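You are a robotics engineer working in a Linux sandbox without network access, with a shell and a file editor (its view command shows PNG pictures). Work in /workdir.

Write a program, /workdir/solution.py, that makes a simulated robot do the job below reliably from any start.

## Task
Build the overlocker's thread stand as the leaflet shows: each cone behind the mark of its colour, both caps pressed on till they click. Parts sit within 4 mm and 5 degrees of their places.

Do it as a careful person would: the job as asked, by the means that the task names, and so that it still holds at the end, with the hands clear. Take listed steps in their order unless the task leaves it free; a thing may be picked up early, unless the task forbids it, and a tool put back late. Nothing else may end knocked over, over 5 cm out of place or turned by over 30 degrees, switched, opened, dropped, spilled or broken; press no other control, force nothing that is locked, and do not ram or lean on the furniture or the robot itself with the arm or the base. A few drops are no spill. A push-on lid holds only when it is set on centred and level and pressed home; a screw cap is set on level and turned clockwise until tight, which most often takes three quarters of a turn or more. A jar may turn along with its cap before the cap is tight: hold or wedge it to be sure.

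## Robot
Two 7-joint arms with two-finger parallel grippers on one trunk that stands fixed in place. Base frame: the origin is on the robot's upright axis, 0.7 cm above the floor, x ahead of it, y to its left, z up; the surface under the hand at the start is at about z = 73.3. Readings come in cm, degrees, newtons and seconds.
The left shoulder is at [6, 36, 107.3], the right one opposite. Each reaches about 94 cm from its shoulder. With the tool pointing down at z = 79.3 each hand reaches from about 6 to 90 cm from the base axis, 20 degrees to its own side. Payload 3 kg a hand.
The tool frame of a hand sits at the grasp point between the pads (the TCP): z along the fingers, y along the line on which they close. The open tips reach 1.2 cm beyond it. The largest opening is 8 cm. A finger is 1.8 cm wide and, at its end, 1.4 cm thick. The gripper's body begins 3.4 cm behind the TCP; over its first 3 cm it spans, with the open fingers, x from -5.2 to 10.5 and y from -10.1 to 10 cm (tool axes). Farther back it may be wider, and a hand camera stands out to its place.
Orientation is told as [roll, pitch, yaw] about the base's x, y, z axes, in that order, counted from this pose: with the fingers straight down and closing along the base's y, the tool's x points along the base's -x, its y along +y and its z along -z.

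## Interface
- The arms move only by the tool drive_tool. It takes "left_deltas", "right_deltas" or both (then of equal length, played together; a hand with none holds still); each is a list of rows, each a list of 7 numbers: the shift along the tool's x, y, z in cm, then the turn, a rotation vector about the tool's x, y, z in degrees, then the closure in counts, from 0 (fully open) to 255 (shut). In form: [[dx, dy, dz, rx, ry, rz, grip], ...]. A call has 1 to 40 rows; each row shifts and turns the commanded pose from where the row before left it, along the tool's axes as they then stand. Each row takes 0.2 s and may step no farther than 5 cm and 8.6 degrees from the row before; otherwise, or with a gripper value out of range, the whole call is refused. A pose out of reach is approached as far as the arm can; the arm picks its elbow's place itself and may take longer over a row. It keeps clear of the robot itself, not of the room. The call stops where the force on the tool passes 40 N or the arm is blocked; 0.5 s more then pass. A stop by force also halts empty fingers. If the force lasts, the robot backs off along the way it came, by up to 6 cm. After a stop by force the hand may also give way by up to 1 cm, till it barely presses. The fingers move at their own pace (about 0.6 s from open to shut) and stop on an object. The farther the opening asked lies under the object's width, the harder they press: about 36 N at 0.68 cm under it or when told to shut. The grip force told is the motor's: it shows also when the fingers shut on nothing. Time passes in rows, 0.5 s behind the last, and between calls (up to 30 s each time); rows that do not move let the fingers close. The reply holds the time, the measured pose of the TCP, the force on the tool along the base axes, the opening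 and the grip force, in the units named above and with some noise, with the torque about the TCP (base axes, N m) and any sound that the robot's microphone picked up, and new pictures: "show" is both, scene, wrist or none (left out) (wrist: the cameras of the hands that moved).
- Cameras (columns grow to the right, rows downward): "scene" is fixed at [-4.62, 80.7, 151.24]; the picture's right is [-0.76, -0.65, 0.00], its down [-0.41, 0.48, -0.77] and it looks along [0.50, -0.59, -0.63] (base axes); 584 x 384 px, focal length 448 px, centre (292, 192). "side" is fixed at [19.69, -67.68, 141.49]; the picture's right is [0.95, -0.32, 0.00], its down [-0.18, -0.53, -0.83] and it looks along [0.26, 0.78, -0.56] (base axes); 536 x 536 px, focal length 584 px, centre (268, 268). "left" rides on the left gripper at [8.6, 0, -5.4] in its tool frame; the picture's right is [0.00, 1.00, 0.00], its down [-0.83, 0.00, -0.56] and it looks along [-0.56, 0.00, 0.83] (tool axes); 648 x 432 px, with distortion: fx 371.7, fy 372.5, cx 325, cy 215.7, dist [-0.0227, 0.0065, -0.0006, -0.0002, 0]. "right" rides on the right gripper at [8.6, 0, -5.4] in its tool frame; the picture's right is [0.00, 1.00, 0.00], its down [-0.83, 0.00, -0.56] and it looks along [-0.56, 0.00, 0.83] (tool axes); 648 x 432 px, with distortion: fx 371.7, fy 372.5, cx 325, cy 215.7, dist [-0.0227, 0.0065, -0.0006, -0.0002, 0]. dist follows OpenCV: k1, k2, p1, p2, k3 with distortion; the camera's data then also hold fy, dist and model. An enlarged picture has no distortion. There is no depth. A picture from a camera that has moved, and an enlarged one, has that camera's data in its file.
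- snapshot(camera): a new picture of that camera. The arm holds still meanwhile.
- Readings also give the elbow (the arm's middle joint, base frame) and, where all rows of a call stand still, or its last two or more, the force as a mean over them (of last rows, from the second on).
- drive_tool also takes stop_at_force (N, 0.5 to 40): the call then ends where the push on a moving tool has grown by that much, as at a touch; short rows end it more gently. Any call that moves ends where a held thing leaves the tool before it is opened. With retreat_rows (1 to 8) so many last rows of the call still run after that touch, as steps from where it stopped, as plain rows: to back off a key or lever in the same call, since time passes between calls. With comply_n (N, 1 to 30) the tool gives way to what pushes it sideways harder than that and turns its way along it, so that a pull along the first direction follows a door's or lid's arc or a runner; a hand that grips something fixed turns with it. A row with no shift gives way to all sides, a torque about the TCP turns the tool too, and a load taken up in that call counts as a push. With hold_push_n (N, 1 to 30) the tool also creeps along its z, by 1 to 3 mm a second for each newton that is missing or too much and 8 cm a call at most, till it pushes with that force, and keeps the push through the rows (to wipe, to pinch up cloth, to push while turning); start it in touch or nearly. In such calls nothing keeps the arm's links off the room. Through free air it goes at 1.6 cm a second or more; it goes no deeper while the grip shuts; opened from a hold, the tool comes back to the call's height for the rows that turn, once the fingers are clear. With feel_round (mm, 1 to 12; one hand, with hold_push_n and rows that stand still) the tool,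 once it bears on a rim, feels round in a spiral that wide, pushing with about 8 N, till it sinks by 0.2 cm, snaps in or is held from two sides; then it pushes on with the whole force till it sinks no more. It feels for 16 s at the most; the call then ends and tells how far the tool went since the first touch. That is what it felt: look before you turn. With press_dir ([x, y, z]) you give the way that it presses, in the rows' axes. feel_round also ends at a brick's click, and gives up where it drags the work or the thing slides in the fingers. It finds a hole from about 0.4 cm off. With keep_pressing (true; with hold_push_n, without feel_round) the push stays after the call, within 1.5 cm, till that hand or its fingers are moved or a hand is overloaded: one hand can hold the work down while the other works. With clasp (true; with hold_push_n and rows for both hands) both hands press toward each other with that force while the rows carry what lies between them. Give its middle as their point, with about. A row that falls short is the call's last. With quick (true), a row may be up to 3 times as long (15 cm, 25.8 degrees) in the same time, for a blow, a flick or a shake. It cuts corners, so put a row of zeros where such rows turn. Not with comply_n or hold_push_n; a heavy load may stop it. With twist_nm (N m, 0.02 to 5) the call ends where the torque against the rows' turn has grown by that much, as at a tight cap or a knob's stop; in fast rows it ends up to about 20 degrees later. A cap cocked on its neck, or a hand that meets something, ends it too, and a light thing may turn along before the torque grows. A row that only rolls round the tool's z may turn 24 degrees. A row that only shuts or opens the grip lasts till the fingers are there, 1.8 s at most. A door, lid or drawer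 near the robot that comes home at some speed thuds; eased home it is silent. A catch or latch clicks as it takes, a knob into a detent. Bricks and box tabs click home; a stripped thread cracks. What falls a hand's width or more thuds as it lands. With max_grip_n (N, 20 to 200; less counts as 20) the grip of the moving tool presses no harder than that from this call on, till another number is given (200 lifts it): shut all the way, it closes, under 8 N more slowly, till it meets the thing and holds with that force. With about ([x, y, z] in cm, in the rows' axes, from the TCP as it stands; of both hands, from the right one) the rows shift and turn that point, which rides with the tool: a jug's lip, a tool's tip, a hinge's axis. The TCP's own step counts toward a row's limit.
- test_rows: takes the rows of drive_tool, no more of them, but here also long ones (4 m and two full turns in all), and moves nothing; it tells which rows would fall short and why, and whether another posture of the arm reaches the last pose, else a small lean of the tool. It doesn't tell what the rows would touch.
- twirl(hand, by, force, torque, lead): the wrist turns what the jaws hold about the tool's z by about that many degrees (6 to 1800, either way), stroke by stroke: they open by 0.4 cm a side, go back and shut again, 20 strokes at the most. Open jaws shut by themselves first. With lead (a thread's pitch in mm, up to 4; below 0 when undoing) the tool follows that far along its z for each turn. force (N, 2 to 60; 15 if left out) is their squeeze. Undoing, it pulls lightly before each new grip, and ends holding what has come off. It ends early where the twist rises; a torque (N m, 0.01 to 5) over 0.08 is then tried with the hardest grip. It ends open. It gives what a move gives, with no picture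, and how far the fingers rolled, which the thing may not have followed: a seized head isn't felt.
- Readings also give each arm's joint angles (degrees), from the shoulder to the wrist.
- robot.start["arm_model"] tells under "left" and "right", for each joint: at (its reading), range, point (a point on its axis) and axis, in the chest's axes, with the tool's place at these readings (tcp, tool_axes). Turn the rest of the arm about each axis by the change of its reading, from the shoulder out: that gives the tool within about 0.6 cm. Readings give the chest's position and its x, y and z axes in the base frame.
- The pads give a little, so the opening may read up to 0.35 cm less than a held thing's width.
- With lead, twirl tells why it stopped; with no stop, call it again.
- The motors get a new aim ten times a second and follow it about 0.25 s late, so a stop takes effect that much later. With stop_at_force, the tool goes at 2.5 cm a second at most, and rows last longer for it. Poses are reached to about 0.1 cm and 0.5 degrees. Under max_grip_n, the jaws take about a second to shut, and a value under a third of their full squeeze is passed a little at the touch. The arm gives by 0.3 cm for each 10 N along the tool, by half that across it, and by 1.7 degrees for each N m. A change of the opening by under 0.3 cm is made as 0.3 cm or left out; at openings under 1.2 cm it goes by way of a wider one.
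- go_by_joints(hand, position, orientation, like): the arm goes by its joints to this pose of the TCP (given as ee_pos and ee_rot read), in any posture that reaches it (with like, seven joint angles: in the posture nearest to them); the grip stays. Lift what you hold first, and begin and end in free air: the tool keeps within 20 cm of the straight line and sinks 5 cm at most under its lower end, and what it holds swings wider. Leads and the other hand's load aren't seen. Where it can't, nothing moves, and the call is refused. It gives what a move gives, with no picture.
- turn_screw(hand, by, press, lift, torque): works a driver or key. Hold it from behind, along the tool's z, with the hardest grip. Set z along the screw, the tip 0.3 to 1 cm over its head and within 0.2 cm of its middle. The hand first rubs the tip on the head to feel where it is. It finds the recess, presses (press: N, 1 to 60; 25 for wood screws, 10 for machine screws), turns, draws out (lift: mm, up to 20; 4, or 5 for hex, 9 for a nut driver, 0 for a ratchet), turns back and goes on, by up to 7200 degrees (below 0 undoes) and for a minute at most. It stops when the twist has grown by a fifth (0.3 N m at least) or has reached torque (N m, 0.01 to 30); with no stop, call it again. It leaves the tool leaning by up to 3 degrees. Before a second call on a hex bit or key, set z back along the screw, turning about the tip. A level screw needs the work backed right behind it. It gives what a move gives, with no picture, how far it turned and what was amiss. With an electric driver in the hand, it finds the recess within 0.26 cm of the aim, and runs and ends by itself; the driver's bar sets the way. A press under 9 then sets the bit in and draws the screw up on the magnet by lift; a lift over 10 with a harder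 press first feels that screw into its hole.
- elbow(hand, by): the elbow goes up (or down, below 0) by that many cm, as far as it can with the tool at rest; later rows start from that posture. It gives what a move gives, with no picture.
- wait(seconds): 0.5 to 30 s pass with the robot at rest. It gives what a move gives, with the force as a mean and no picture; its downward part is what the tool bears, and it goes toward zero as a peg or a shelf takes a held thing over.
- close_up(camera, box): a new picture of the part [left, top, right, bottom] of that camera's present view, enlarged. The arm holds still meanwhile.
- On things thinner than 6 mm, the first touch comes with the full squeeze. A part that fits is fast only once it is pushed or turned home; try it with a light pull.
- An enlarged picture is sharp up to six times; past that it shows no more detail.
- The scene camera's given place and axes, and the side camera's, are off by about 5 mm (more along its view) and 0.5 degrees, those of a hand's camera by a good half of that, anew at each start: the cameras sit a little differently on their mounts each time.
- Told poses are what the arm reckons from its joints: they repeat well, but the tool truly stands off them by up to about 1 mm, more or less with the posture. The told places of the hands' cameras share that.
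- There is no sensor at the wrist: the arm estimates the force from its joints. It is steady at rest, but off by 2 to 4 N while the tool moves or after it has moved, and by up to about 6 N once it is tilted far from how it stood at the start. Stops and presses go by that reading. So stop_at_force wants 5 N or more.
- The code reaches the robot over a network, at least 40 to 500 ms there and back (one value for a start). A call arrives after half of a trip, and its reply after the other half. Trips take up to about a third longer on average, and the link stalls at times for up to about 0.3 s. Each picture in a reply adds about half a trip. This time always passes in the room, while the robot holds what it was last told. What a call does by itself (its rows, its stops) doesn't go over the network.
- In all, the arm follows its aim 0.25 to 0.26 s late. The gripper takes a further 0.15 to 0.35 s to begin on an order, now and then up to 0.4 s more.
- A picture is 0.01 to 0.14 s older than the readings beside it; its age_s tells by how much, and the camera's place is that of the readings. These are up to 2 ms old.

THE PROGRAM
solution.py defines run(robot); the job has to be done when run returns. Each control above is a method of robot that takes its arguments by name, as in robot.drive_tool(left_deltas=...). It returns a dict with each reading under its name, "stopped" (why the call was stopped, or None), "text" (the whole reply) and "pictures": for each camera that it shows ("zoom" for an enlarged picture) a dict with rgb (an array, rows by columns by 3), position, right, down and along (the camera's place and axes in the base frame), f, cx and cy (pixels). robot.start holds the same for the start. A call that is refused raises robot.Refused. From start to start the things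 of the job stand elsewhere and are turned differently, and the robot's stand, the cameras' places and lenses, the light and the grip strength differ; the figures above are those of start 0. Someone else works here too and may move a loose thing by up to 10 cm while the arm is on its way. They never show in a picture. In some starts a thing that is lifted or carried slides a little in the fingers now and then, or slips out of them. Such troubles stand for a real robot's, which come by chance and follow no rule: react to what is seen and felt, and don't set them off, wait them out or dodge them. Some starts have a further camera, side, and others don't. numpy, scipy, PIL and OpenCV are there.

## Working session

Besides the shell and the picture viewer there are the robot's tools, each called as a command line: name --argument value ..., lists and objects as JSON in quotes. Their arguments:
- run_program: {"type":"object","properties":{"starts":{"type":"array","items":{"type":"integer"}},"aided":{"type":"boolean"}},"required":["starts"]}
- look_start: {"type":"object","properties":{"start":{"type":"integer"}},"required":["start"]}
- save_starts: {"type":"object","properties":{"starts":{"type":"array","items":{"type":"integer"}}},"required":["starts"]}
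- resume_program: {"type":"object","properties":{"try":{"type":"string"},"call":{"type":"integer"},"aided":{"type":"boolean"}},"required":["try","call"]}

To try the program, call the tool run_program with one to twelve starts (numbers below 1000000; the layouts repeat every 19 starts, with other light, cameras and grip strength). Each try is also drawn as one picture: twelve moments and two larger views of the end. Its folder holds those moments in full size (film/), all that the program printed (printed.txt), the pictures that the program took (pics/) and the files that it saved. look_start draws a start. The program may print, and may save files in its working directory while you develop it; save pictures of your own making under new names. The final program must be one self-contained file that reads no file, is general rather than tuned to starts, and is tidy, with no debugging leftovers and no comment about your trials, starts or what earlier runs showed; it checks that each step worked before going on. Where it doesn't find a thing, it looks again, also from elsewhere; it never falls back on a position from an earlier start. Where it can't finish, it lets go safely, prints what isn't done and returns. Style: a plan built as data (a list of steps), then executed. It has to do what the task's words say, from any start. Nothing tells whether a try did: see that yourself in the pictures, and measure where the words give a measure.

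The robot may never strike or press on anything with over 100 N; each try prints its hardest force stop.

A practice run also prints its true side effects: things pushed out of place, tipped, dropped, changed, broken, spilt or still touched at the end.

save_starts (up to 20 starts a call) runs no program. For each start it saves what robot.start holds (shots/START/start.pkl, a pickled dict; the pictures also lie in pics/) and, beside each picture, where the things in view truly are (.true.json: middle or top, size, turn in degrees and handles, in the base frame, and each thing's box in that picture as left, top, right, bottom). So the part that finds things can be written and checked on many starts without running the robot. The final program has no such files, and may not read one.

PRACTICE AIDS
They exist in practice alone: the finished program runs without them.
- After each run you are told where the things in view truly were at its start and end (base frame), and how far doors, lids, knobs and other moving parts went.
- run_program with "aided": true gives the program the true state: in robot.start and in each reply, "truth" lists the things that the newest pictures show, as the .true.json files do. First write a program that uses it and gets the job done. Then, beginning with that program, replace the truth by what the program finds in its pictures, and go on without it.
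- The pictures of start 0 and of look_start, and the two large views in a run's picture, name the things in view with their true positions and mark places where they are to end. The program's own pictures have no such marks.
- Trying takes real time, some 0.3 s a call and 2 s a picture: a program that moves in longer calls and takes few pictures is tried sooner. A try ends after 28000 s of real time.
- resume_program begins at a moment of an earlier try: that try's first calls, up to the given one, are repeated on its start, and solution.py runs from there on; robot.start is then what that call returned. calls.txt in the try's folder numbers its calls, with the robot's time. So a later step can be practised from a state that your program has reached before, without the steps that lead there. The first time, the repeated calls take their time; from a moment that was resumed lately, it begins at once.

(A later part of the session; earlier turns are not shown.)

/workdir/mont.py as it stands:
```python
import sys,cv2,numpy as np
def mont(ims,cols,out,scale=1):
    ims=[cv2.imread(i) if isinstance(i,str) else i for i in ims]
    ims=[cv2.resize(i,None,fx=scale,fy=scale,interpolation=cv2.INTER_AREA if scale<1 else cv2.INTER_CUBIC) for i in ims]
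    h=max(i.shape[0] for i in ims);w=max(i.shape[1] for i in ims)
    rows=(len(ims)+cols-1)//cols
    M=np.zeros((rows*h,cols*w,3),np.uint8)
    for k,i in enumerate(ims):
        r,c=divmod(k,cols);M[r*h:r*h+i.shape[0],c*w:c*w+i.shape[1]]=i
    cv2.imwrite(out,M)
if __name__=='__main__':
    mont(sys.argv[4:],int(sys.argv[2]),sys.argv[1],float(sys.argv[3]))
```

View /workdir/v/a.png

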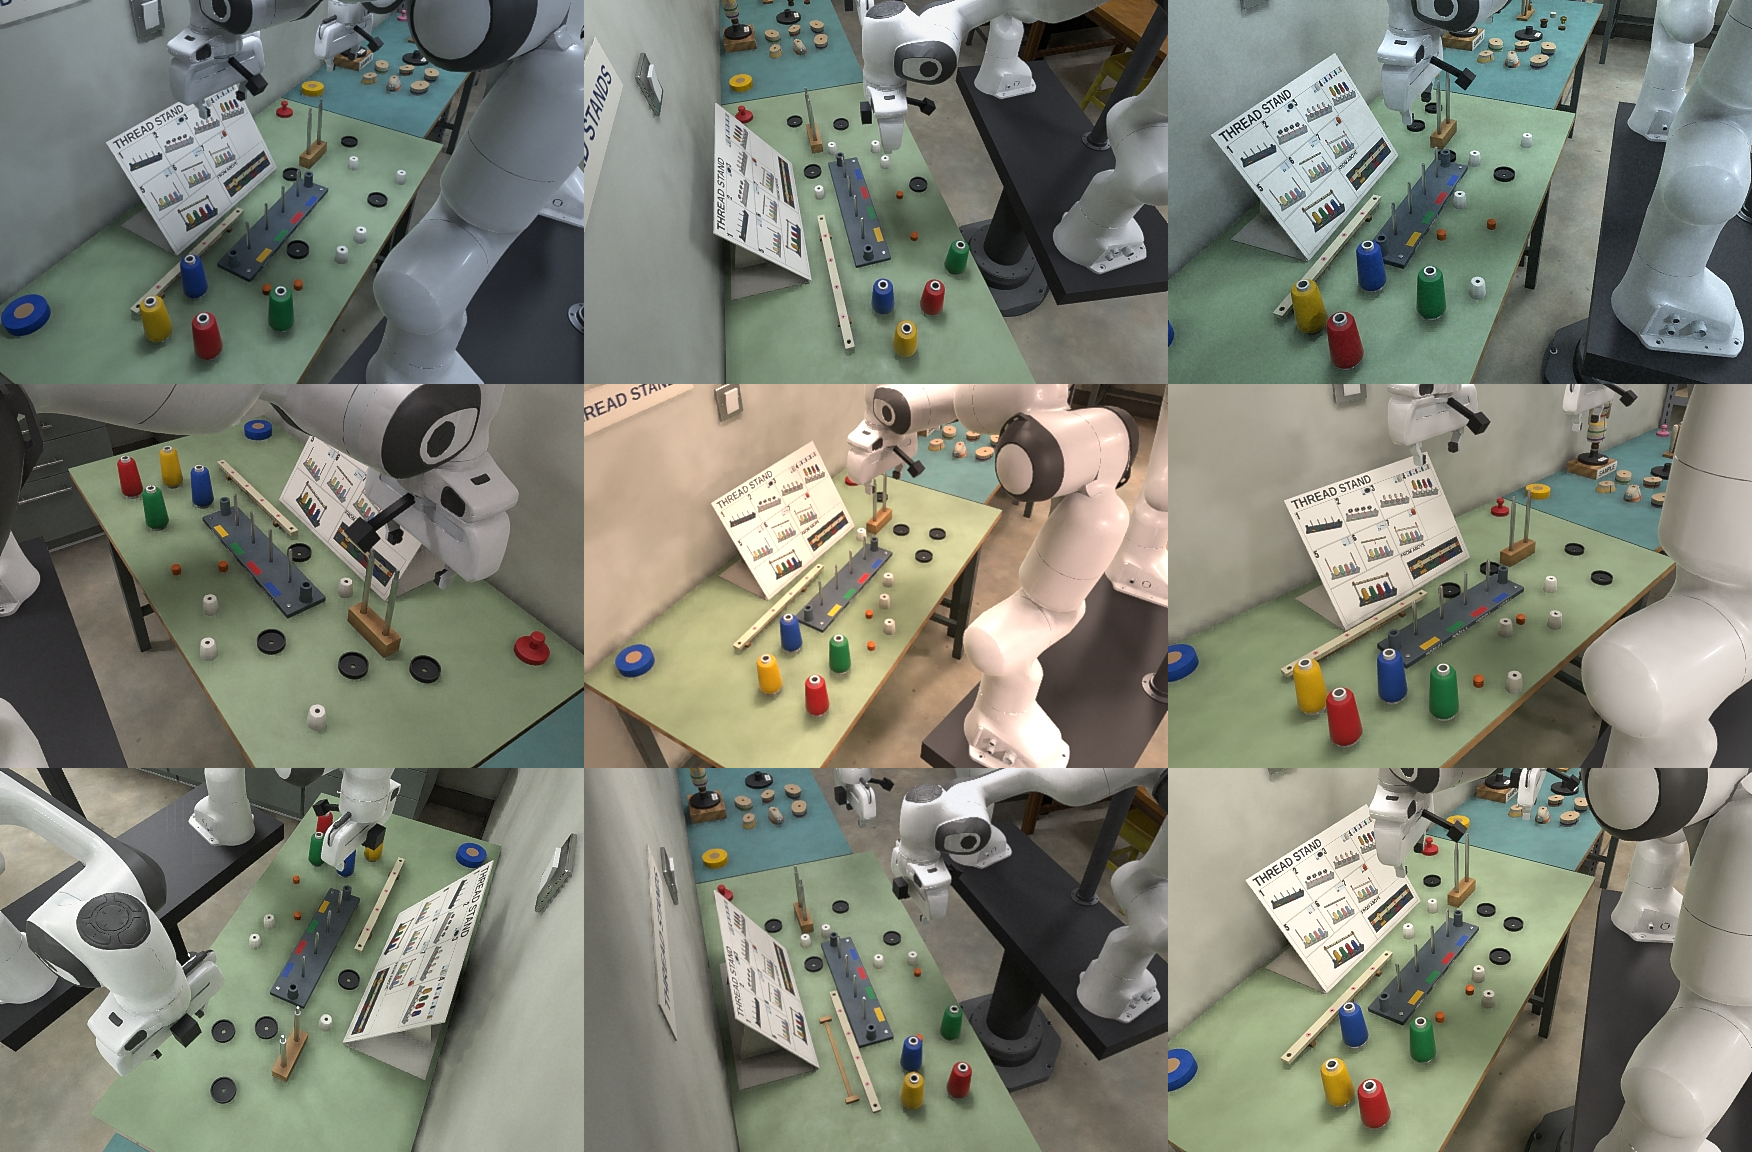

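View /workdir/v/b.png

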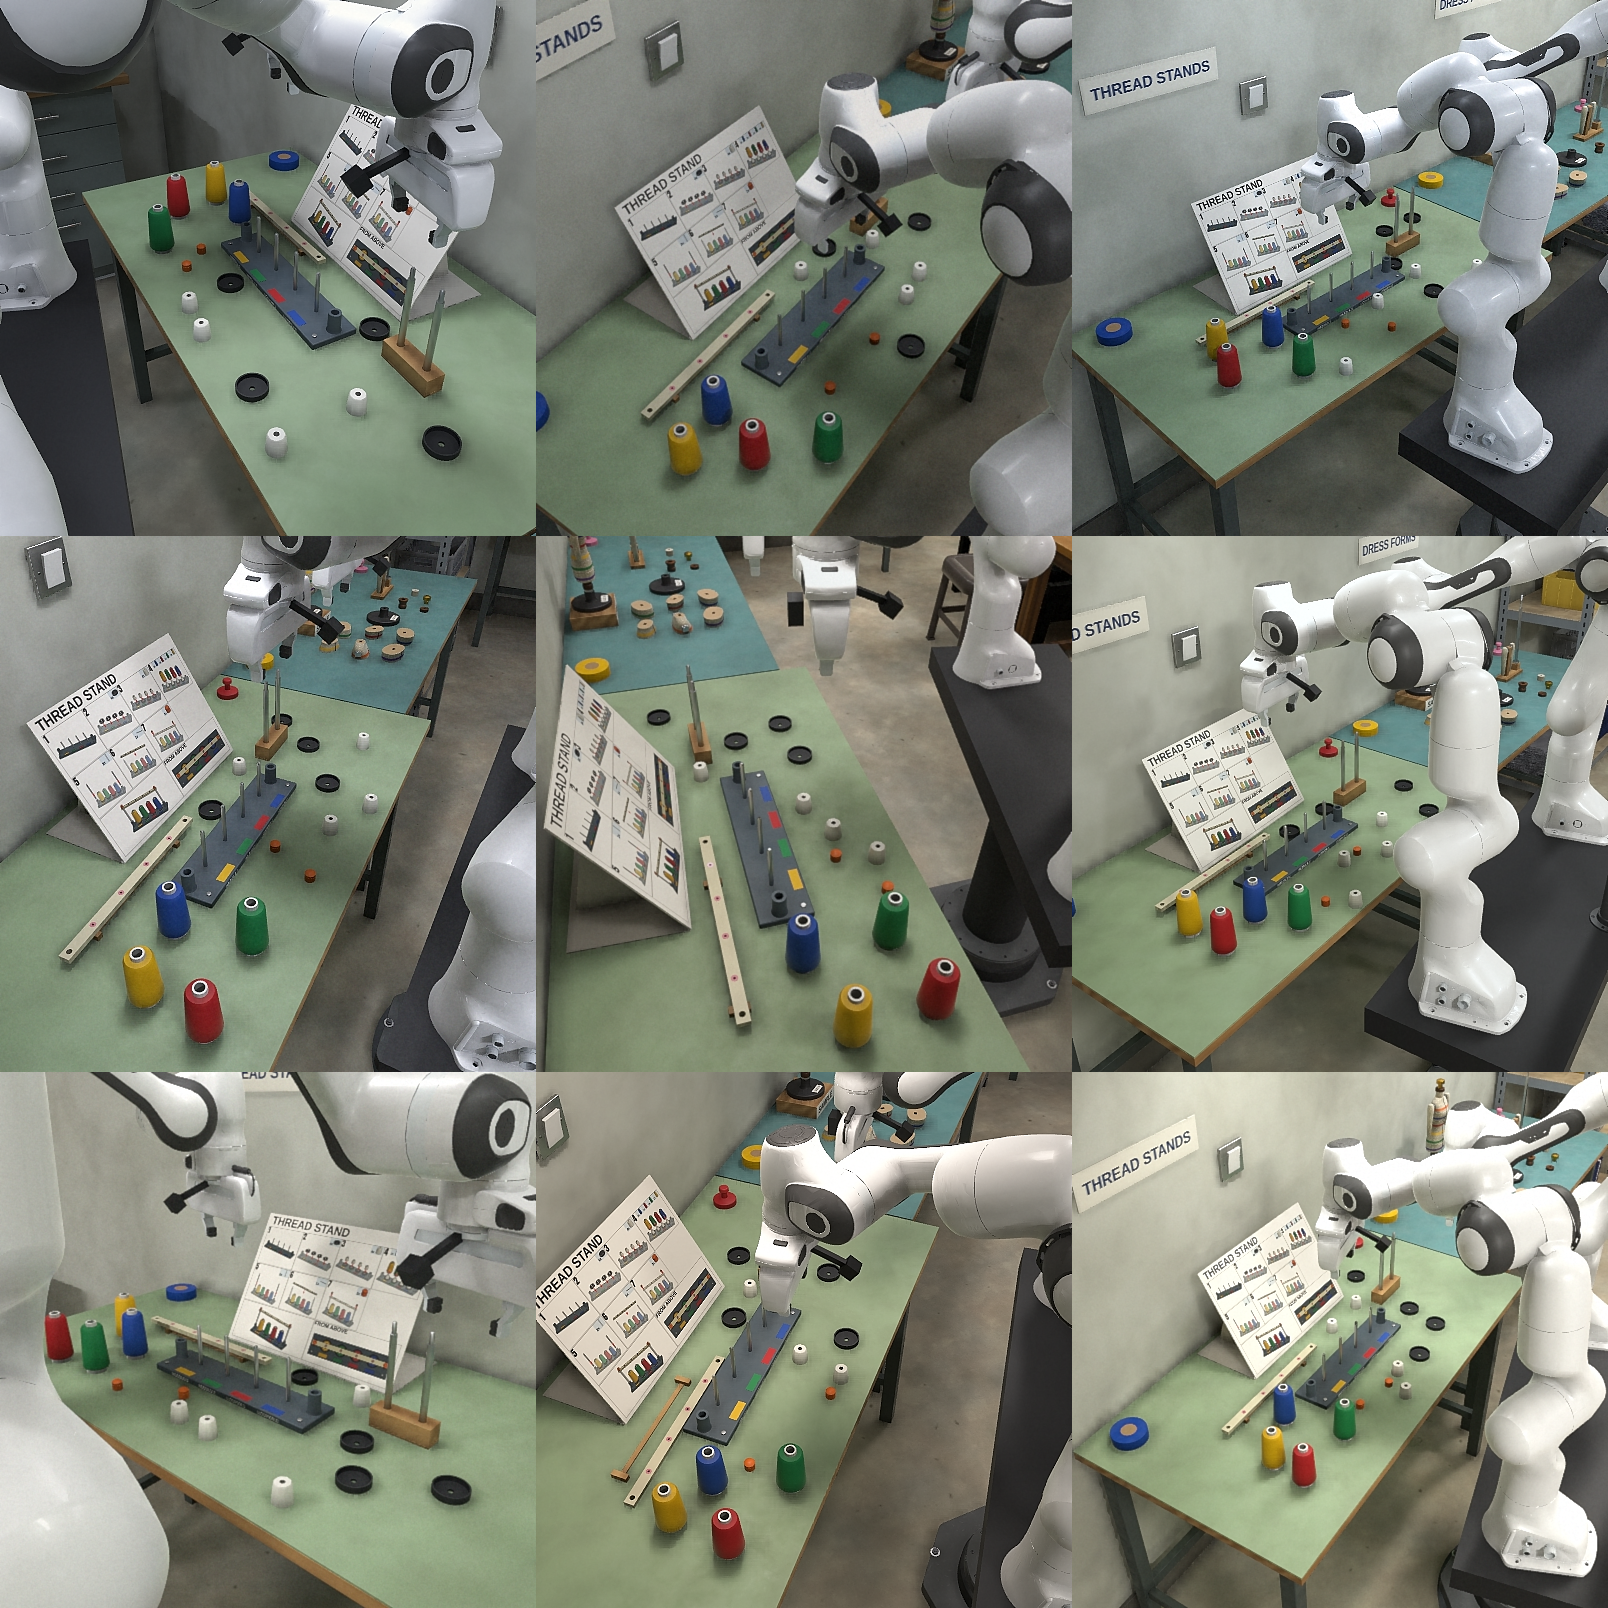

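```bash
cd /workdir; cat > lst.py <<'E'
import json,pickle,sys,numpy as np
for s in sys.argv[1:]:
    t=json.load(open(f'shots/{s}/pics/000_scene.true.json'))['things']
    st=pickle.load(open(f'shots/{s}/start.pkl','rb'))
    print('==',s,st['left_ee_pos'],st['left_ee_rot'],st['right_ee_pos'],st['right_ee_rot'],st['chest position'],list(st['pictures']))
    for c in ('left','right'):
        p=st['pictures'][c];print('  ',c,p['rgb'].shape,p['f'],p.get('fy'),p['cx'],p['cy'],p.get('dist'),p.get('model'),np.round(p['position']-st[c+'_ee_pos'],2),p['along'],p['right'])
    d={}
    for x in t: d.setdefault(x['name'],[]).append(x)
    for n,l in d.items(): print('  ',n,l[0]['size'],l[0]['foot_top_z'],[tuple(x['centre'][:2])+((x['yaw'],x['tilt']) if 'rail' in n else ()) for x in l])
E
python3 lst.py 0 1 2 3 4 5 6 7 8
```

```text
== 0 [55.23, 30.89, 110.82] [0.0, 0.0, 0.0] [57.97, -12.47, 105.03] [0.0, 0.0, 0.0] [-0.0, -0.01, 107.29] ['scene', 'right', 'left', 'side']
   left (432, 648, 3) 371.7 372.5 325.0 215.7 [-0.0227  0.0065 -0.0006 -0.0002  0.    ] radial [-8.48  0.13  5.36] [ 5.626e-01 -4.000e-04 -8.267e-01] [9.e-04 1.e+00 2.e-04]
   right (432, 648, 3) 371.7 372.5 325.0 215.7 [-0.0227  0.0065 -0.0006 -0.0002  0.    ] radial [-8.62  0.08  5.45] [ 5.628e-01 -4.000e-04 -8.266e-01] [ 8.e-04  1.e+00 -0.e+00]
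   cone dish [5.4, 5.4, 1.2] [73.3, 74.5] [(41.9, 23.6), (60.1, -23.8), (62.5, 1.8), (37.6, -4.8)]
   cone adapter [3.3, 3.3, 3.2] [73.3, 76.5] [(32.6, 18.8), (51.7, -13.5), (33.0, 10.4), (37.5, -16.8)]
   overlock cone [5.4, 5.4, 10.5] [73.3, 83.8] [(48.0, 58.9), (31.4, 41.3), (37.8, 54.9), (50.8, 47.4)]
   stand mast [1.2, 1.2, 18.6] [73.7, 92.3] [(62.9, -6.1), (64.0, -12.4)]
   thread guide rail [37.0, 2.0, 1.0] [74.5, 75.5] [(58.2, 41.6, -80.0, 0)]
   mast cap [2.0, 2.0, 2.0] [73.3, 75.3] [(39.1, 37.3)]
== 1 [55.5, 18.41, 101.82] [0.0, 0.0, 0.0] [55.67, -21.26, 108.16] [0.0, 0.0, 0.0] [-0.01, 0.01, 107.32] ['scene', 'right', 'left', 'side']
   left (432, 648, 3) 371.7 372.5 325.0 215.7 [-0.0227  0.0065 -0.0006 -0.0002  0.    ] radial [-8.46  0.13  5.32] [ 0.563   0.0013 -0.8265] [2.0e-04 1.0e+00 1.7e-03]
   right (432, 648, 3) 371.7 372.5 325.0 215.7 [-0.0227  0.0065 -0.0006 -0.0002  0.    ] radial [-8.61  0.06  5.46] [ 0.5622  0.0012 -0.8269] [-1.3e-03  1.0e+00  6.0e-04]
   cone dish [5.4, 5.4, 1.2] [73.1, 74.3] [(80.8, -24.6), (75.1, 0.5), (44.0, 10.1), (64.9, -20.9)]
   cone adapter [3.3, 3.3, 3.2] [73.1, 76.3] [(68.5, -8.1), (54.7, -7.0), (52.6, 0.3), (73.2, 10.0)]
   overlock cone [5.4, 5.4, 10.5] [73.1, 83.6] [(56.2, 56.2), (40.4, 38.5), (48.5, 47.8), (59.6, 46.2)]
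   stand mast [1.2, 1.2, 18.6] [73.5, 92.1] [(73.6, -10.5), (74.5, -16.9)]
   thread guide rail [37.0, 2.0, 1.0] [74.3, 75.3] [(70.5, 37.3, -82.0, 0)]
   mast cap [2.0, 2.0, 2.0] [73.1, 75.1] [(48.8, 28.3)]
== 2 [54.23, 26.8, 103.05] [0.0, 0.1, 0.0] [52.82, -23.96, 105.58] [0.0, 0.0, 0.0] [-0.01, 0.0, 107.32] ['scene', 'right', 'left', 'side']
   left (432, 648, 3) 371.7 372.5 325.0 215.7 [-0.0227  0.0065 -0.0006 -0.0002  0.    ] radial [-8.47  0.13  5.35] [ 0.5623 -0.001  -0.827 ] [0.0019 1.     0.    ]
   right (432, 648, 3) 371.7 372.5 325.0 215.7 [-0.0227  0.0065 -0.0006 -0.0002  0.    ] radial [-8.59  0.06  5.42] [ 0.5634 -0.0012 -0.8262] [ 1.1e-03  1.0e+00 -6.0e-04]
   cone dish [5.4, 5.4, 1.2] [74.0, 75.2] [(41.6, 2.8), (70.8, -25.5), (71.9, -13.4), (58.1, -0.4)]
   cone adapter [3.3, 3.3, 3.2] [74.0, 77.2] [(48.8, 17.5), (37.4, 42.2), (39.3, -13.7), (50.4, -0.5)]
   overlock cone [5.4, 5.4, 10.5] [74.0, 84.5] [(62.9, 58.3), (44.2, 49.0), (53.9, 62.6), (57.1, 46.4)]
   stand mast [1.2, 1.2, 18.6] [74.4, 93.0] [(62.1, -6.5), (61.8, -12.8)]
   thread guide rail [37.0, 2.0, 1.0] [75.2, 76.2] [(68.0, 41.1, -93.0, 0)]
   mast cap [2.0, 2.0, 2.0] [74.0, 76.0] [(49.0, 29.6)]
== 3 [49.68, 16.76, 111.35] [0.0, 0.0, 0.1] [56.52, -26.45, 107.78] [0.0, 0.0, 0.1] [0.0, -0.0, 107.31] ['scene', 'right', 'left', 'side']
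   left (432, 648, 3) 371.7 372.5 325.0 215.7 [-0.0227  0.0065 -0.0006 -0.0002  0.    ] radial [-8.47  0.13  5.34] [ 0.5623  0.0015 -0.8269] [-0.0012  1.      0.001 ]
   right (432, 648, 3) 371.7 372.5 325.0 215.7 [-0.0227  0.0065 -0.0006 -0.0002  0.    ] radial [-8.61  0.06  5.45] [ 0.5622  0.0018 -0.8269] [-0.0013  1.      0.0012]
   cone dish [5.4, 5.4, 1.2] [73.8, 75.0] [(46.9, -4.6), (67.7, -23.6), (64.5, 15.1), (57.1, -16.7)]
   cone adapter [3.3, 3.3, 3.2] [73.8, 77.0] [(40.7, 9.0), (45.5, -22.9), (35.9, -1.1), (66.6, -0.1)]
   overlock cone [5.4, 5.4, 10.5] [73.8, 84.3] [(50.3, 55.8), (40.8, 40.6), (39.7, 56.3), (53.6, 43.6)]
   stand mast [1.2, 1.2, 18.6] [74.2, 92.8] [(64.5, -9.0), (64.8, -15.3)]
   thread guide rail [37.0, 2.0, 1.0] [75.0, 76.0] [(65.5, 39.0, -87.0, 0)]
   mast cap [2.0, 2.0, 2.0] [73.8, 75.8] [(38.7, 22.8)]
== 4 [52.51, 21.93, 111.82] [0.0, 0.0, -0.2] [63.05, -17.24, 110.78] [0.0, 0.0, 0.0] [-0.0, 0.01, 107.3] ['scene', 'right', 'left', 'side']
   left (432, 648, 3) 371.7 372.5 325.0 215.7 [-0.0227  0.0065 -0.0006 -0.0002  0.    ] radial [-8.48  0.17  5.35] [ 0.5609 -0.0027 -0.8279] [ 3.7e-03  1.0e+00 -8.0e-04]
   right (432, 648, 3) 371.7 372.5 325.0 215.7 [-0.0227  0.0065 -0.0006 -0.0002  0.    ] radial [-8.61  0.03  5.45] [ 5.617e-01 -2.000e-04 -8.274e-01] [-4.e-04  1.e+00 -6.e-04]
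   cone dish [5.4, 5.4, 1.2] [74.7, 75.9] [(69.1, -5.9), (55.3, -0.1), (59.3, -12.1), (87.5, -16.0)]
   cone adapter [3.3, 3.3, 3.2] [74.7, 77.9] [(75.9, 5.7), (55.2, 16.3), (50.1, 23.7), (42.8, 29.9)]
   overlock cone [5.4, 5.4, 10.5] [74.7, 85.2] [(50.7, 62.4), (43.3, 47.3), (38.5, 59.0), (57.0, 50.7)]
   stand mast [1.2, 1.2, 18.6] [75.1, 93.7] [(76.1, -0.7), (77.5, -6.9)]
   thread guide rail [37.0, 2.0, 1.0] [75.9, 76.9] [(69.6, 43.2, -77.0, 0)]
   mast cap [2.0, 2.0, 2.0] [74.7, 76.7] [(42.0, 37.6)]
== 5 [58.53, 15.04, 111.69] [0.0, 0.0, -0.1] [51.46, -31.3, 108.87] [0.0, 0.0, 0.0] [-0.01, 0.01, 107.3] ['scene', 'right', 'left', 'side']
   left (432, 648, 3) 371.7 372.5 325.0 215.7 [-0.0227  0.0065 -0.0006 -0.0002  0.    ] radial [-8.49  0.1   5.32] [ 5.624e-01  8.000e-04 -8.269e-01] [-2.e-04  1.e+00  8.e-04]
   right (432, 648, 3) 371.7 372.5 325.0 215.7 [-0.0227  0.0065 -0.0006 -0.0002  0.    ] radial [-8.61  0.1   5.48] [ 0.5619  0.0009 -0.8271] [-6.e-04  1.e+00  6.e-04]
   cone dish [5.4, 5.4, 1.2] [73.2, 74.4] [(50.3, -32.2), (37.9, -23.1), (64.2, 5.4), (62.5, -9.0)]
   cone adapter [3.3, 3.3, 3.2] [73.2, 76.4] [(37.9, 0.8), (44.8, 9.9), (34.2, 22.4), (45.8, -11.0)]
   overlock cone [5.4, 5.4, 10.5] [73.2, 83.7] [(59.5, 48.7), (40.5, 35.1), (49.6, 49.6), (50.3, 38.1)]
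   stand mast [1.2, 1.2, 18.6] [73.6, 92.2] [(60.9, -16.0), (60.4, -22.4)]
   thread guide rail [37.0, 2.0, 1.0] [74.4, 75.4] [(68.2, 29.6, -94.0, 0)]
   mast cap [2.0, 2.0, 2.0] [73.2, 75.2] [(39.9, 25.8)]
== 6 [56.45, 25.97, 101.73] [0.0, 0.0, 0.1] [58.66, -25.62, 101.81] [0.0, 0.0, 0.0] [-0.01, -0.02, 107.3] ['scene', 'right', 'left', 'side']
   left (432, 648, 3) 371.7 372.5 325.0 215.7 [-0.0227  0.0065 -0.0006 -0.0002  0.    ] radial [-8.48  0.14  5.35] [ 0.5636  0.001  -0.826 ] [-2.9e-03  1.0e+00 -7.0e-04]
   right (432, 648, 3) 371.7 372.5 325.0 215.7 [-0.0227  0.0065 -0.0006 -0.0002  0.    ] radial [-8.62  0.08  5.45] [ 0.5634  0.     -0.8262] [-1.e-03  1.e+00 -7.e-04]
   cone dish [5.4, 5.4, 1.2] [73.7, 74.9] [(67.1, 14.9), (53.0, -14.9), (60.0, -7.9), (62.6, -24.4)]
   cone adapter [3.3, 3.3, 3.2] [73.7, 76.9] [(42.3, -12.3), (41.8, 8.0), (69.9, 1.6), (40.3, 15.3)]
   overlock cone [5.4, 5.4, 10.5] [73.7, 84.2] [(46.9, 55.2), (35.2, 42.7), (30.7, 51.8), (44.4, 44.4)]
   stand mast [1.2, 1.2, 18.6] [74.1, 92.7] [(67.9, -6.5), (69.5, -12.7)]
   thread guide rail [37.0, 2.0, 1.0] [74.9, 75.9] [(59.5, 40.7, -76.0, 0)]
   mast cap [2.0, 2.0, 2.0] [73.7, 75.7] [(35.6, 32.3)]
== 7 [54.91, 14.0, 106.69] [0.0, 0.0, 0.0] [53.86, -24.29, 108.53] [-0.1, 0.0, -0.1] [0.01, 0.0, 107.3] ['scene', 'right', 'left', 'side']
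   left (432, 648, 3) 371.7 372.5 325.0 215.7 [-0.0227  0.0065 -0.0006 -0.0002  0.    ] radial [-8.49  0.12  5.34] [ 5.625e-01  4.000e-04 -8.268e-01] [5.e-04 1.e+00 7.e-04]
   right (432, 648, 3) 371.7 372.5 325.0 215.7 [-0.0227  0.0065 -0.0006 -0.0002  0.    ] radial [-8.59  0.11  5.44] [ 0.5615 -0.0023 -0.8275] [ 0.0027  1.     -0.0011]
   cone dish [5.4, 5.4, 1.2] [74.5, 75.7] [(74.9, -6.2), (59.0, -26.2), (81.0, -26.2), (50.0, -6.9)]
   cone adapter [3.3, 3.3, 3.2] [74.5, 77.7] [(67.3, -16.7), (74.3, -15.2), (48.5, 3.7), (57.9, 0.8)]
   overlock cone [5.4, 5.4, 10.5] [74.5, 85.0] [(68.3, 43.1), (50.9, 30.0), (57.1, 44.9), (64.1, 34.3)]
   stand mast [1.2, 1.2, 18.6] [74.9, 93.5] [(71.9, -21.8), (71.4, -28.2)]
   thread guide rail [37.0, 2.0, 1.0] [74.5, 75.5] [(75.1, 24.0, -95.0, 180)]
   mast cap [2.0, 2.0, 2.0] [74.5, 76.5] [(59.1, 28.8)]
== 8 [55.33, 3.32, 107.22] [0.0, 0.0, 0.1] [38.41, -34.6, 103.52] [0.0, 0.0, 0.0] [0.01, -0.01, 107.3] ['scene', 'right', 'left', 'side']
   left (432, 648, 3) 371.7 372.5 325.0 215.7 [-0.0227  0.0065 -0.0006 -0.0002  0.    ] radial [-8.48  0.08  5.34] [ 0.5622  0.002  -0.827 ] [-0.0011  1.      0.0017]
   right (432, 648, 3) 371.7 372.5 325.0 215.7 [-0.0227  0.0065 -0.0006 -0.0002  0.    ] radial [-8.63  0.07  5.46] [ 5.631e-01  6.000e-04 -8.263e-01] [5.0e-04 1.0e+00 1.1e-03]
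   cone dish [5.4, 5.4, 1.2] [73.6, 74.8] [(39.1, -10.9), (38.4, -25.0), (66.5, -39.6), (47.1, -29.3)]
   cone adapter [3.3, 3.3, 3.2] [73.6, 76.8] [(42.5, -2.3), (38.4, 5.0), (64.3, -13.1), (61.8, -25.8)]
   overlock cone [5.4, 5.4, 10.5] [73.6, 84.1] [(59.4, 36.3), (47.8, 22.8), (51.3, 38.5), (62.6, 23.0)]
   stand mast [1.2, 1.2, 18.6] [74.0, 92.6] [(56.3, -31.4), (55.1, -37.7)]
   thread guide rail [37.0, 2.0, 1.0] [74.8, 75.8] [(69.4, 14.7, -102.0, 0)]
   mast cap [2.0, 2.0, 2.0] [73.6, 75.6] [(43.3, 2.9)]
```

```bash
cd /workdir; cat > base.py <<'E'
import numpy as np, cv2, pickle, time
from scipy.spatial.transform import Rotation as Rot
R0=np.diag([-1.,1.,-1.])
def rot(r,p,y): return Rot.from_euler('xyz',[r,p,y],degrees=True).as_matrix()@R0
class Arm:
    def __init__(s,robot,side,S):
        s.robot=robot;s.side=side;s.S=S;s.grip=0
        s.p=np.array(S['last'][side+'_ee_pos'],float);s.R=rot(*S['last'][side+'_ee_rot'])
    def meas(s):
        r=s.S['last'];return np.array(r[s.side+'_ee_pos'],float),rot(*r[s.side+'_ee_rot'])
    def go(s,p=None,R=None,grip=None,step=4.,hold=0,**kw):
        p0,Ra=s.meas()
        p=p0 if p is None else np.array(p,float);R=Ra if R is None else R
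        if grip is not None: s.grip=grip
        rv=Rot.from_matrix(Ra.T@R).as_rotvec(degrees=True)
        n=int(max(1,np.ceil(np.linalg.norm(p-p0)/step),np.ceil(np.linalg.norm(rv)/8)))
        rows=[];Rc=Ra
        for i in range(n):
            rows.append([*map(float,Rc.T@(p-p0)/n),*map(float,rv/n),s.grip]);Rc=Rc@Rot.from_rotvec(rv/n,degrees=True).as_matrix()
        rows+=[[0,0,0,0,0,0,s.grip]]*hold
        r=s.robot.drive_tool(**{s.side+'_deltas':rows},**kw);s.S['last']=r
        print(s.side,'aim',np.round(p,2),'got',r[s.side+'_ee_pos'],r[s.side+'_ee_rot'],'F',r[s.side+'_wrist_force'],'w',r[s.side+'_gripper_width'],r[s.side+'_finger_force'],r['stopped'],r['time_s'])
        return r
E
cat base.py > solution.py; cat >> solution.py <<'E'
def run(robot):
    S={'last':robot.start}
    L=Arm(robot,'left',S);R=Arm(robot,'right',S)
    r=L.go([50,22,100],rot(0,-30,10),show='wrist');print(r['text']);print(r.keys())
    print(r.get('truth'))
    r=L.go([50,22,90],rot(0,-45,10),show='wrist')
    r=L.go([52,22,108],rot(0,-20,10),show='wrist')
    for b in ([100,0,330,150],[300,0,530,150],[80,130,330,300],[300,130,560,300]):
        r=robot.close_up(camera='left',box=b)
    print(r['text']);print(r.keys());print({k:(v if k!='rgb' else v.shape) for k,v in r['pictures']['zoom'].items()})
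    r=L.go([52,20,105],rot(0,25,10),show='wrist')
    for b in ([100,60,260,220],[250,60,410,220],[390,60,550,220]):
        r=robot.close_up(camera='left',box=b)
    print({k:(v if k!='rgb' else v.shape) for k,v in r['pictures']['zoom'].items()})
    r=L.go([50,40,120],rot(0,25,0),show='wrist')
    r=R.go([52,-10,120],rot(0,25,0),show='wrist')
    print(robot.test_rows(left_deltas=[[-50,0,20,0,0,0,0]]))
    print(robot.snapshot(camera='left').keys())
E
```

```text
(no output)
```

run_program --starts '[0]' --aided true

```text
start 0: the program ran to its end; ended at 17 s after 15 calls; force stops 0; side effects: none; picture: runs/002_start0/film.png
truly, at the start (base frame, cm): cone dish middle [41.9, 23.6, 73.9], turned 18.0 degrees; cone adapter middle [32.6, 18.8, 74.9], turned -53.0 degrees; overlock cone middle [48.0, 58.9, 78.5], turned -104.0 degrees; cone dish middle [60.1, -23.8, 73.9], turned -92.0 degrees; cone adapter middle [51.7, -13.5, 74.9], turned 61.0 degrees; overlock cone middle [31.4, 41.3, 78.5], turned -162.0 degrees; cone dish middle [62.5, 1.8, 73.9], turned -158.0 degrees; cone adapter middle [33.0, 10.4, 74.9], turned 169.0 degrees; overlock cone middle [37.8, 54.9, 78.5], turned -104.0 degrees; cone dish middle [37.6, -4.8, 73.9], turned 44.0 degrees; cone adapter middle [37.5, -16.8, 74.9], turned 94.0 degrees; overlock cone middle [50.8, 47.4, 78.5], turned -74.0 degrees; stand mast middle [62.9, -6.1, 83.0], turned -80.0 degrees; stand mast middle [64.0, -12.4, 83.0], turned -80.0 degrees; thread guide rail middle [58.2, 41.6, 75.0], turned -80.0 degrees; mast cap middle [39.1, 37.3, 74.3], turned 128.0 degrees
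truly, at the end (base frame, cm): cone dish middle [41.9, 23.6, 73.9], turned 18.0 degrees; cone adapter middle [32.6, 18.8, 74.9], turned -53.0 degrees; overlock cone middle [48.0, 58.9, 78.5], turned -104.0 degrees; cone dish middle [60.1, -23.8, 73.9], turned -92.0 degrees; cone adapter middle [51.7, -13.5, 74.9], turned 61.0 degrees; overlock cone middle [31.4, 41.3, 78.5], turned -162.0 degrees; cone dish middle [62.5, 1.8, 73.9], turned -158.0 degrees; cone adapter middle [33.0, 10.4, 74.9], turned 169.0 degrees; overlock cone middle [37.8, 54.9, 78.5], turned -104.0 degrees; cone dish middle [37.6, -4.8, 73.9], turned 44.0 degrees; cone adapter middle [37.5, -16.8, 74.9], turned 94.0 degrees; overlock cone middle [50.8, 47.4, 78.5], turned -74.0 degrees; stand mast middle [62.9, -6.1, 83.0], turned -80.0 degrees; stand mast middle [64.0, -12.4, 83.0], turned -80.0 degrees; thread guide rail middle [58.2, 41.6, 75.0], turned -80.0 degrees; mast cap middle [39.1, 37.3, 74.3], turned 128.0 degrees
(row 1: the arm is stretched; short by 14.6 cm and 0.0 degrees; no clear posture reaches the last pose from here)', 'left hand would fall short': 'row 1 (row 1: the arm is stretched; short by 14.6 cm and 0.0 degrees; no clear posture reaches the last pose from here)', 'truth': [{'name': 'cone dish', 'centre': [41.9, 23.6, 73.9], 'size': [5.4, 5.4, 1.2], 'yaw': 18.0, 'tilt': 0, 'foot_top_z': [73.3, 74.5]}, {'name': 'cone adapter', 'centre': [32.6, 18.8, 74.9], 'size': [3.3, 3.3, 3.2], 'yaw': -53.0, 'tilt': 0, 'foot_top_z': [73.3, 76.5]}, {'name': 'overlock cone', 'centre': [48.0, 58.9, 78.5], 'size': [5.4, 5.4, 10.5], 'yaw': -104.0, 'tilt': 0, 'foot_top_z': [73.3, 83.8]}, {'name': 'cone dish', 'centre': [60.1, -23.8, 73.9], 'size': [5.4, 5.4, 1.2], 'yaw': -92.0, 'tilt': 0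, 'foot_top_z': [73.3, 74.5]}, {'name': 'cone adapter', 'centre': [51.7, -13.5, 74.9], 'size': [3.3, 3.3, 3.2], 'yaw': 61.0, 'tilt': 0, 'foot_top_z': [73.3, 76.5]}, {'name': 'overlock cone', 'centre': [31.4, 41.3, 78.5], 'size': [5.4, 5.4, 10.5], 'yaw': -162.0, 'tilt': 0, 'foot_top_z': [73.3, 83.8]}, {'name': 'cone dish', 'centre': [62.5, 1.8, 73.9], 'size': [5.4, 5.4, 1.2], 'yaw': -158.0, 'tilt': 0, 'foot_top_z': [73.3, 74.5]}, {'name': 'cone adapter', 'centre': [33.0, 10.4, 74.9], 'size': [3.3, 3.3, 3.2], 'yaw': 169.0, 'tilt': 0, 'foot_top_z': [73.3, 76.5]}, {'name': 'overlock cone', 'centre': [37.8, 54.9, 78.5], 'size': [5.4, 5.4, 10.5], 'yaw': -104.0, 'tilt': 0, 'foot_top_z': [73.3, 83.8]}, {'name': 'cone dish', 'centre': [37.6, -4.8, 73.9], 'size': [5.4, 5.4, 1.2], 'yaw': 44.0, 'tilt': 0, 'foot_top_z': [73.3, 74.5]}, {'name': 'cone adapter', 'centre': [37.5, -16.8, 74.9], 'size': [3.3, 3.3, 3.2], 'yaw': 94.0, 'tilt': 0, 'foot_top_z': [73.3, 76.5]}, {'name': 'overlock cone', 'centre': [50.8, 47.4, 78.5], 'size': [5.4, 5.4, 10.5], 'yaw': -74.0, 'tilt': 0, 'foot_top_z': [73.3, 83.8]}, {'name': 'stand mast', 'centre': [62.9, -6.1, 83.0], 'size': [1.2, 1.2, 18.6], 'yaw': -80.0, 'tilt': 0, 'foot_top_z': [73.7, 92.3]}, {'name': 'stand mast', 'centre': [64.0, -12.4, 83.0], 'size': [1.2, 1.2, 18.6], 'yaw': -80.0, 'tilt': 0, 'foot_top_z': [73.7, 92.3]}, {'name': 'thread guide rail', 'centre': [58.2, 41.6, 75.0], 'size': [37.0, 2.0, 1.0], 'yaw': -80.0, 'tilt': 0, 'foot_top_z': [74.5, 75.5]}, {'name': 'mast cap', 'centre': [39.1, 37.3, 74.3], 'size': [2.0, 2.0, 2.0], 'yaw': 128.0, 'tilt': 0, 'foot_top_z': [73.3, 75.3]}], 'pictures': {}}
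dict_keys(['stopped', 'text', 'taken', 'truth', 'pictures'])
```

```bash
cd /workdir; ls -R runs/002_start0; cut -c1-600 runs/002_start0/printed.txt; cat runs/002_start0/calls.txt | cut -c1-200
```

```text
runs/002_start0:
calls.txt
film
film.png
pics
printed.txt
solution.py

runs/002_start0/film:
00_0s.png
01_0s.png
02_6s.png
03_6s.png
04_6s.png
05_11s.png
06_11s.png
07_16s.png
08_16s.png
09_16s.png
10_17s.png
11_17s.png

runs/002_start0/pics:
000_left.json
000_left.png
000_right.json
000_right.png
000_scene.json
000_scene.png
000_side.json
000_side.png
001_left.json
001_left.png
002_left.json
002_left.png
003_left.json
003_left.png
005_zoom.json
005_zoom.png
006_zoom.json
006_zoom.png
007_zoom.json
007_zoom.png
008_zoom.json
008_zoom.png
009_left.json
009_left.png
010_zoom.json
010_zoom.png
011_zoom.json
011_zoom.png
013_zoom.json
013_zoom.png
014_left.json
014_left.png
015_right.json
015_right.png
018_left.json
018_left.png
left aim [ 50.  22. 100.] got [50.02, 22.02, 99.98] [0.2, -30.1, 10.1] F [-1.2, -1.7, 1.0] w 8.0 0.1 None 1.5
time_s: 1.5
left_ee_pos: [50.02, 22.02, 99.98]
left_ee_rot: [0.2, -30.1, 10.1]
left_wrist_force: [-1.2, -1.7, 1.0]
left_moment: [0.21, -0.17, 0.27]
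left_gripper_width: 8.0
left_finger_force: 0.1
left_joint angles: [-11.0, -18.6, 29.5, 157.4, -24.0, 13.6, 51.7]
left_elbow: [3.58, 31.4, 139.51]
right_ee_pos: [57.97, -12.44, 105.03]
right_ee_rot: [0.0, 0.0, 0.0]
right_wrist_force: [-0.4, 0.0, 0.2]
right_moment: [0.04, 0.03, -0.17]
right_gripper_width: 8.0
right_finger_force: 0.1
right_joint angles: [19.5, 5.0, 5.0, 115.5, -0.5, 59.6, 24.7]
right_elbow: [16.09, -31.71, 138.1]
left joints allow a turn about the tool's z of: [280.0, -130.0]
chest position: [-0.0, 0.01, 107.29]
chest axes: [[1.0, 0.0001, 0.0], [-0.0001, 1.0, -0.0002], [0.0, 0.0002, 1.0]]
dict_keys(['stopped', 'text', 'time_s', 'left_ee_pos', 'left_ee_rot', 'left_wrist_force', 'left_moment', 'left_gripper_width', 'left_finger_force', 'left_joint angles', 'left_elbow', 'right_ee_pos', 'right_ee_rot', 'right_wrist_force', 'right_moment', 'right_gripper_width', 'right_finger_force', 'right_joint angles', 'right_elbow', "left joints allow a turn about the tool's z of", 'chest position', 'chest axes', 'truth', 'pictures'])
[{'name': 'cone dish', 'centre': [41.9, 23.6, 73.9], 'size': [5.4, 5.4, 1.2], 'yaw': 18.0, 'tilt': 0, 'foot_top_z': [73.3, 74.5]}, {'name': 'cone adapter', 'centre': [32.6, 18.8, 74.9], 'size': [3.3, 3.3, 3.2], 'yaw': -53.0, 'tilt': 0, 'foot_top_z': [73.3, 76.5]}, {'name': 'overlock cone', 'centre': [48.0, 58.9, 78.5], 'size': [5.4, 5.4, 10.5], 'yaw': -104.0, 'tilt': 0, 'foot_top_z': [73.3, 83.8]}, {'name': 'cone dish', 'centre': [60.1, -23.8, 73.9], 'size': [5.4, 5.4, 1.2], 'yaw': -92.0, 'tilt': 0, 'foot_top_z': [73.3, 74.5]}, {'name': 'cone adapter', 'centre': [51.7, -13.5, 74.9], 'size': [3
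left aim [50. 22. 90.] got [49.94, 21.98, 89.99] [-0.5, -44.7, 10.3] F [-0.5, -2.3, 1.5] w 8.0 0.0 None 3.6
left aim [ 52.  22. 108.] got [51.87, 21.86, 108.07] [0.1, -20.0, 9.5] F [0.4, -2.2, -0.3] w 8.0 0.1 None 5.9
2.47 times; it has an f, cx and cy of its own
dict_keys(['stopped', 'text', '2.47 times; it has an f, cx and cy of its own', 'truth', 'pictures'])
{'position': array([ 42.22,  20.38, 110.12]), 'right': array([-0.168 ,  0.9857,  0.0031]), 'down': array([0.5736, 0.0951, 0.8137]), 'along': array([ 0.8018,  0.1384, -0.5813]), 'f': 918.2, 'cx': 61.7, 'cy': 219.5, 'age_s': 0.021, 'rgb': (436, 648, 3)}
left aim [ 52.  20. 105.] got [52.16, 20.05, 104.95] [0.0, 24.8, 10.3] F [-1.4, -1.0, 0.9] w 8.0 0.0 None 10.1
{'position': array([ 46.71,  19.23, 113.34]), 'right': array([-1.777e-01,  9.841e-01, -5.000e-04]), 'down': array([0.9704, 0.1753, 0.1659]), 'along': array([ 0.1633,  0.029 , -0.9862]), 'f': 1005.5, 'cx': -71.7, 'cy': 424.2, 'age_s': 0.047, 'rgb': (436, 648, 3)}
left aim [ 50.  40. 120.] got [49.92, 39.97, 120.08] [0.2, 24.8, 0.4] F [-1.9, -0.3, 1.1] w 8.0 0.0 None 14.0
right aim [ 52. -10. 120.] got [52.02, -10.05, 120.04] [-0.1, 24.6, 0.2] F [-0.1, -0.5, -0.5] w 8.0 0.1 None 16.0
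{'stopped': None, 'text': 'left hand would fall short: row 1 (row 1: the arm is stretched; short by 14.6 cm and 0.0 degrees; no clear posture reaches the last pose from here)', 'left hand would fall short': 'row 1 (row 1: the arm is stretched; short by 14.6 cm and 0.0 degrees; no clear posture reaches the last pose from here)', 'truth': [{'name': 'cone dish', 'centre': [41.9, 23.6, 73.9], 'size': [5.4, 5.4, 1.2], 'yaw': 18.0, 'tilt': 0, 'foot_top_z': [73.3, 74.5]}, {'name': 'cone adapter', 'centre': [32.6, 18.8, 74.9], 'size': [3.3, 3.3, 3.2], 'yaw': -53.0, 'tilt': 0, 'foot_top_z': [73.3, 76.5
dict_keys(['stopped', 'text', 'taken', 'truth', 'pictures'])
1 1.5 s drive_tool
2 3.6 s drive_tool
3 5.9 s drive_tool
4 6.4 s close_up
5 6.8 s close_up
6 7.3 s close_up
7 7.8 s close_up
8 10.1 s drive_tool
9 10.6 s close_up
10 11.0 s close_up
11 11.5 s close_up
12 14.0 s drive_tool
13 16.0 s drive_tool
14 16.4 s test_rows
15 16.7 s snapshot
```

View /workdir/runs/002_start0/film.png

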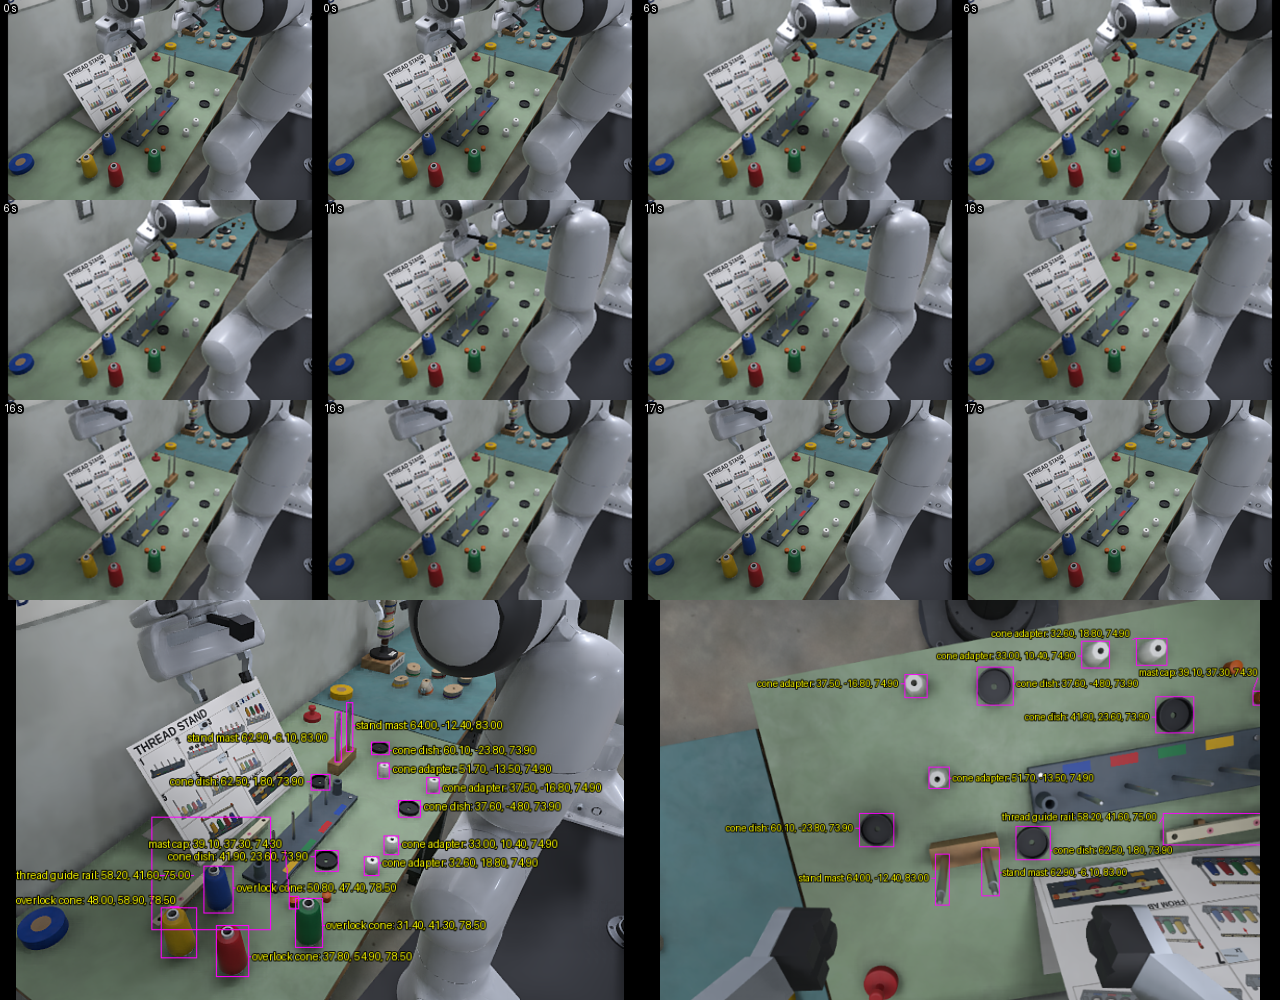

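```bash
cd /workdir; python3 -c "
from mont import *
d='runs/002_start0/pics/'
mont([cv2.imread(d+f)[::-1,::-1] for f in ['008_zoom.png','007_zoom.png','006_zoom.png','005_zoom.png','001_left.png','002_left.png']],2,'v/a.png',1.2)
mont([cv2.imread(d+f)[::-1,::-1] for f in ['009_left.png','014_left.png','010_zoom.png','011_zoom.png','013_zoom.png']],2,'v/b.png',1.2)
"
```

```text
(no output)
```

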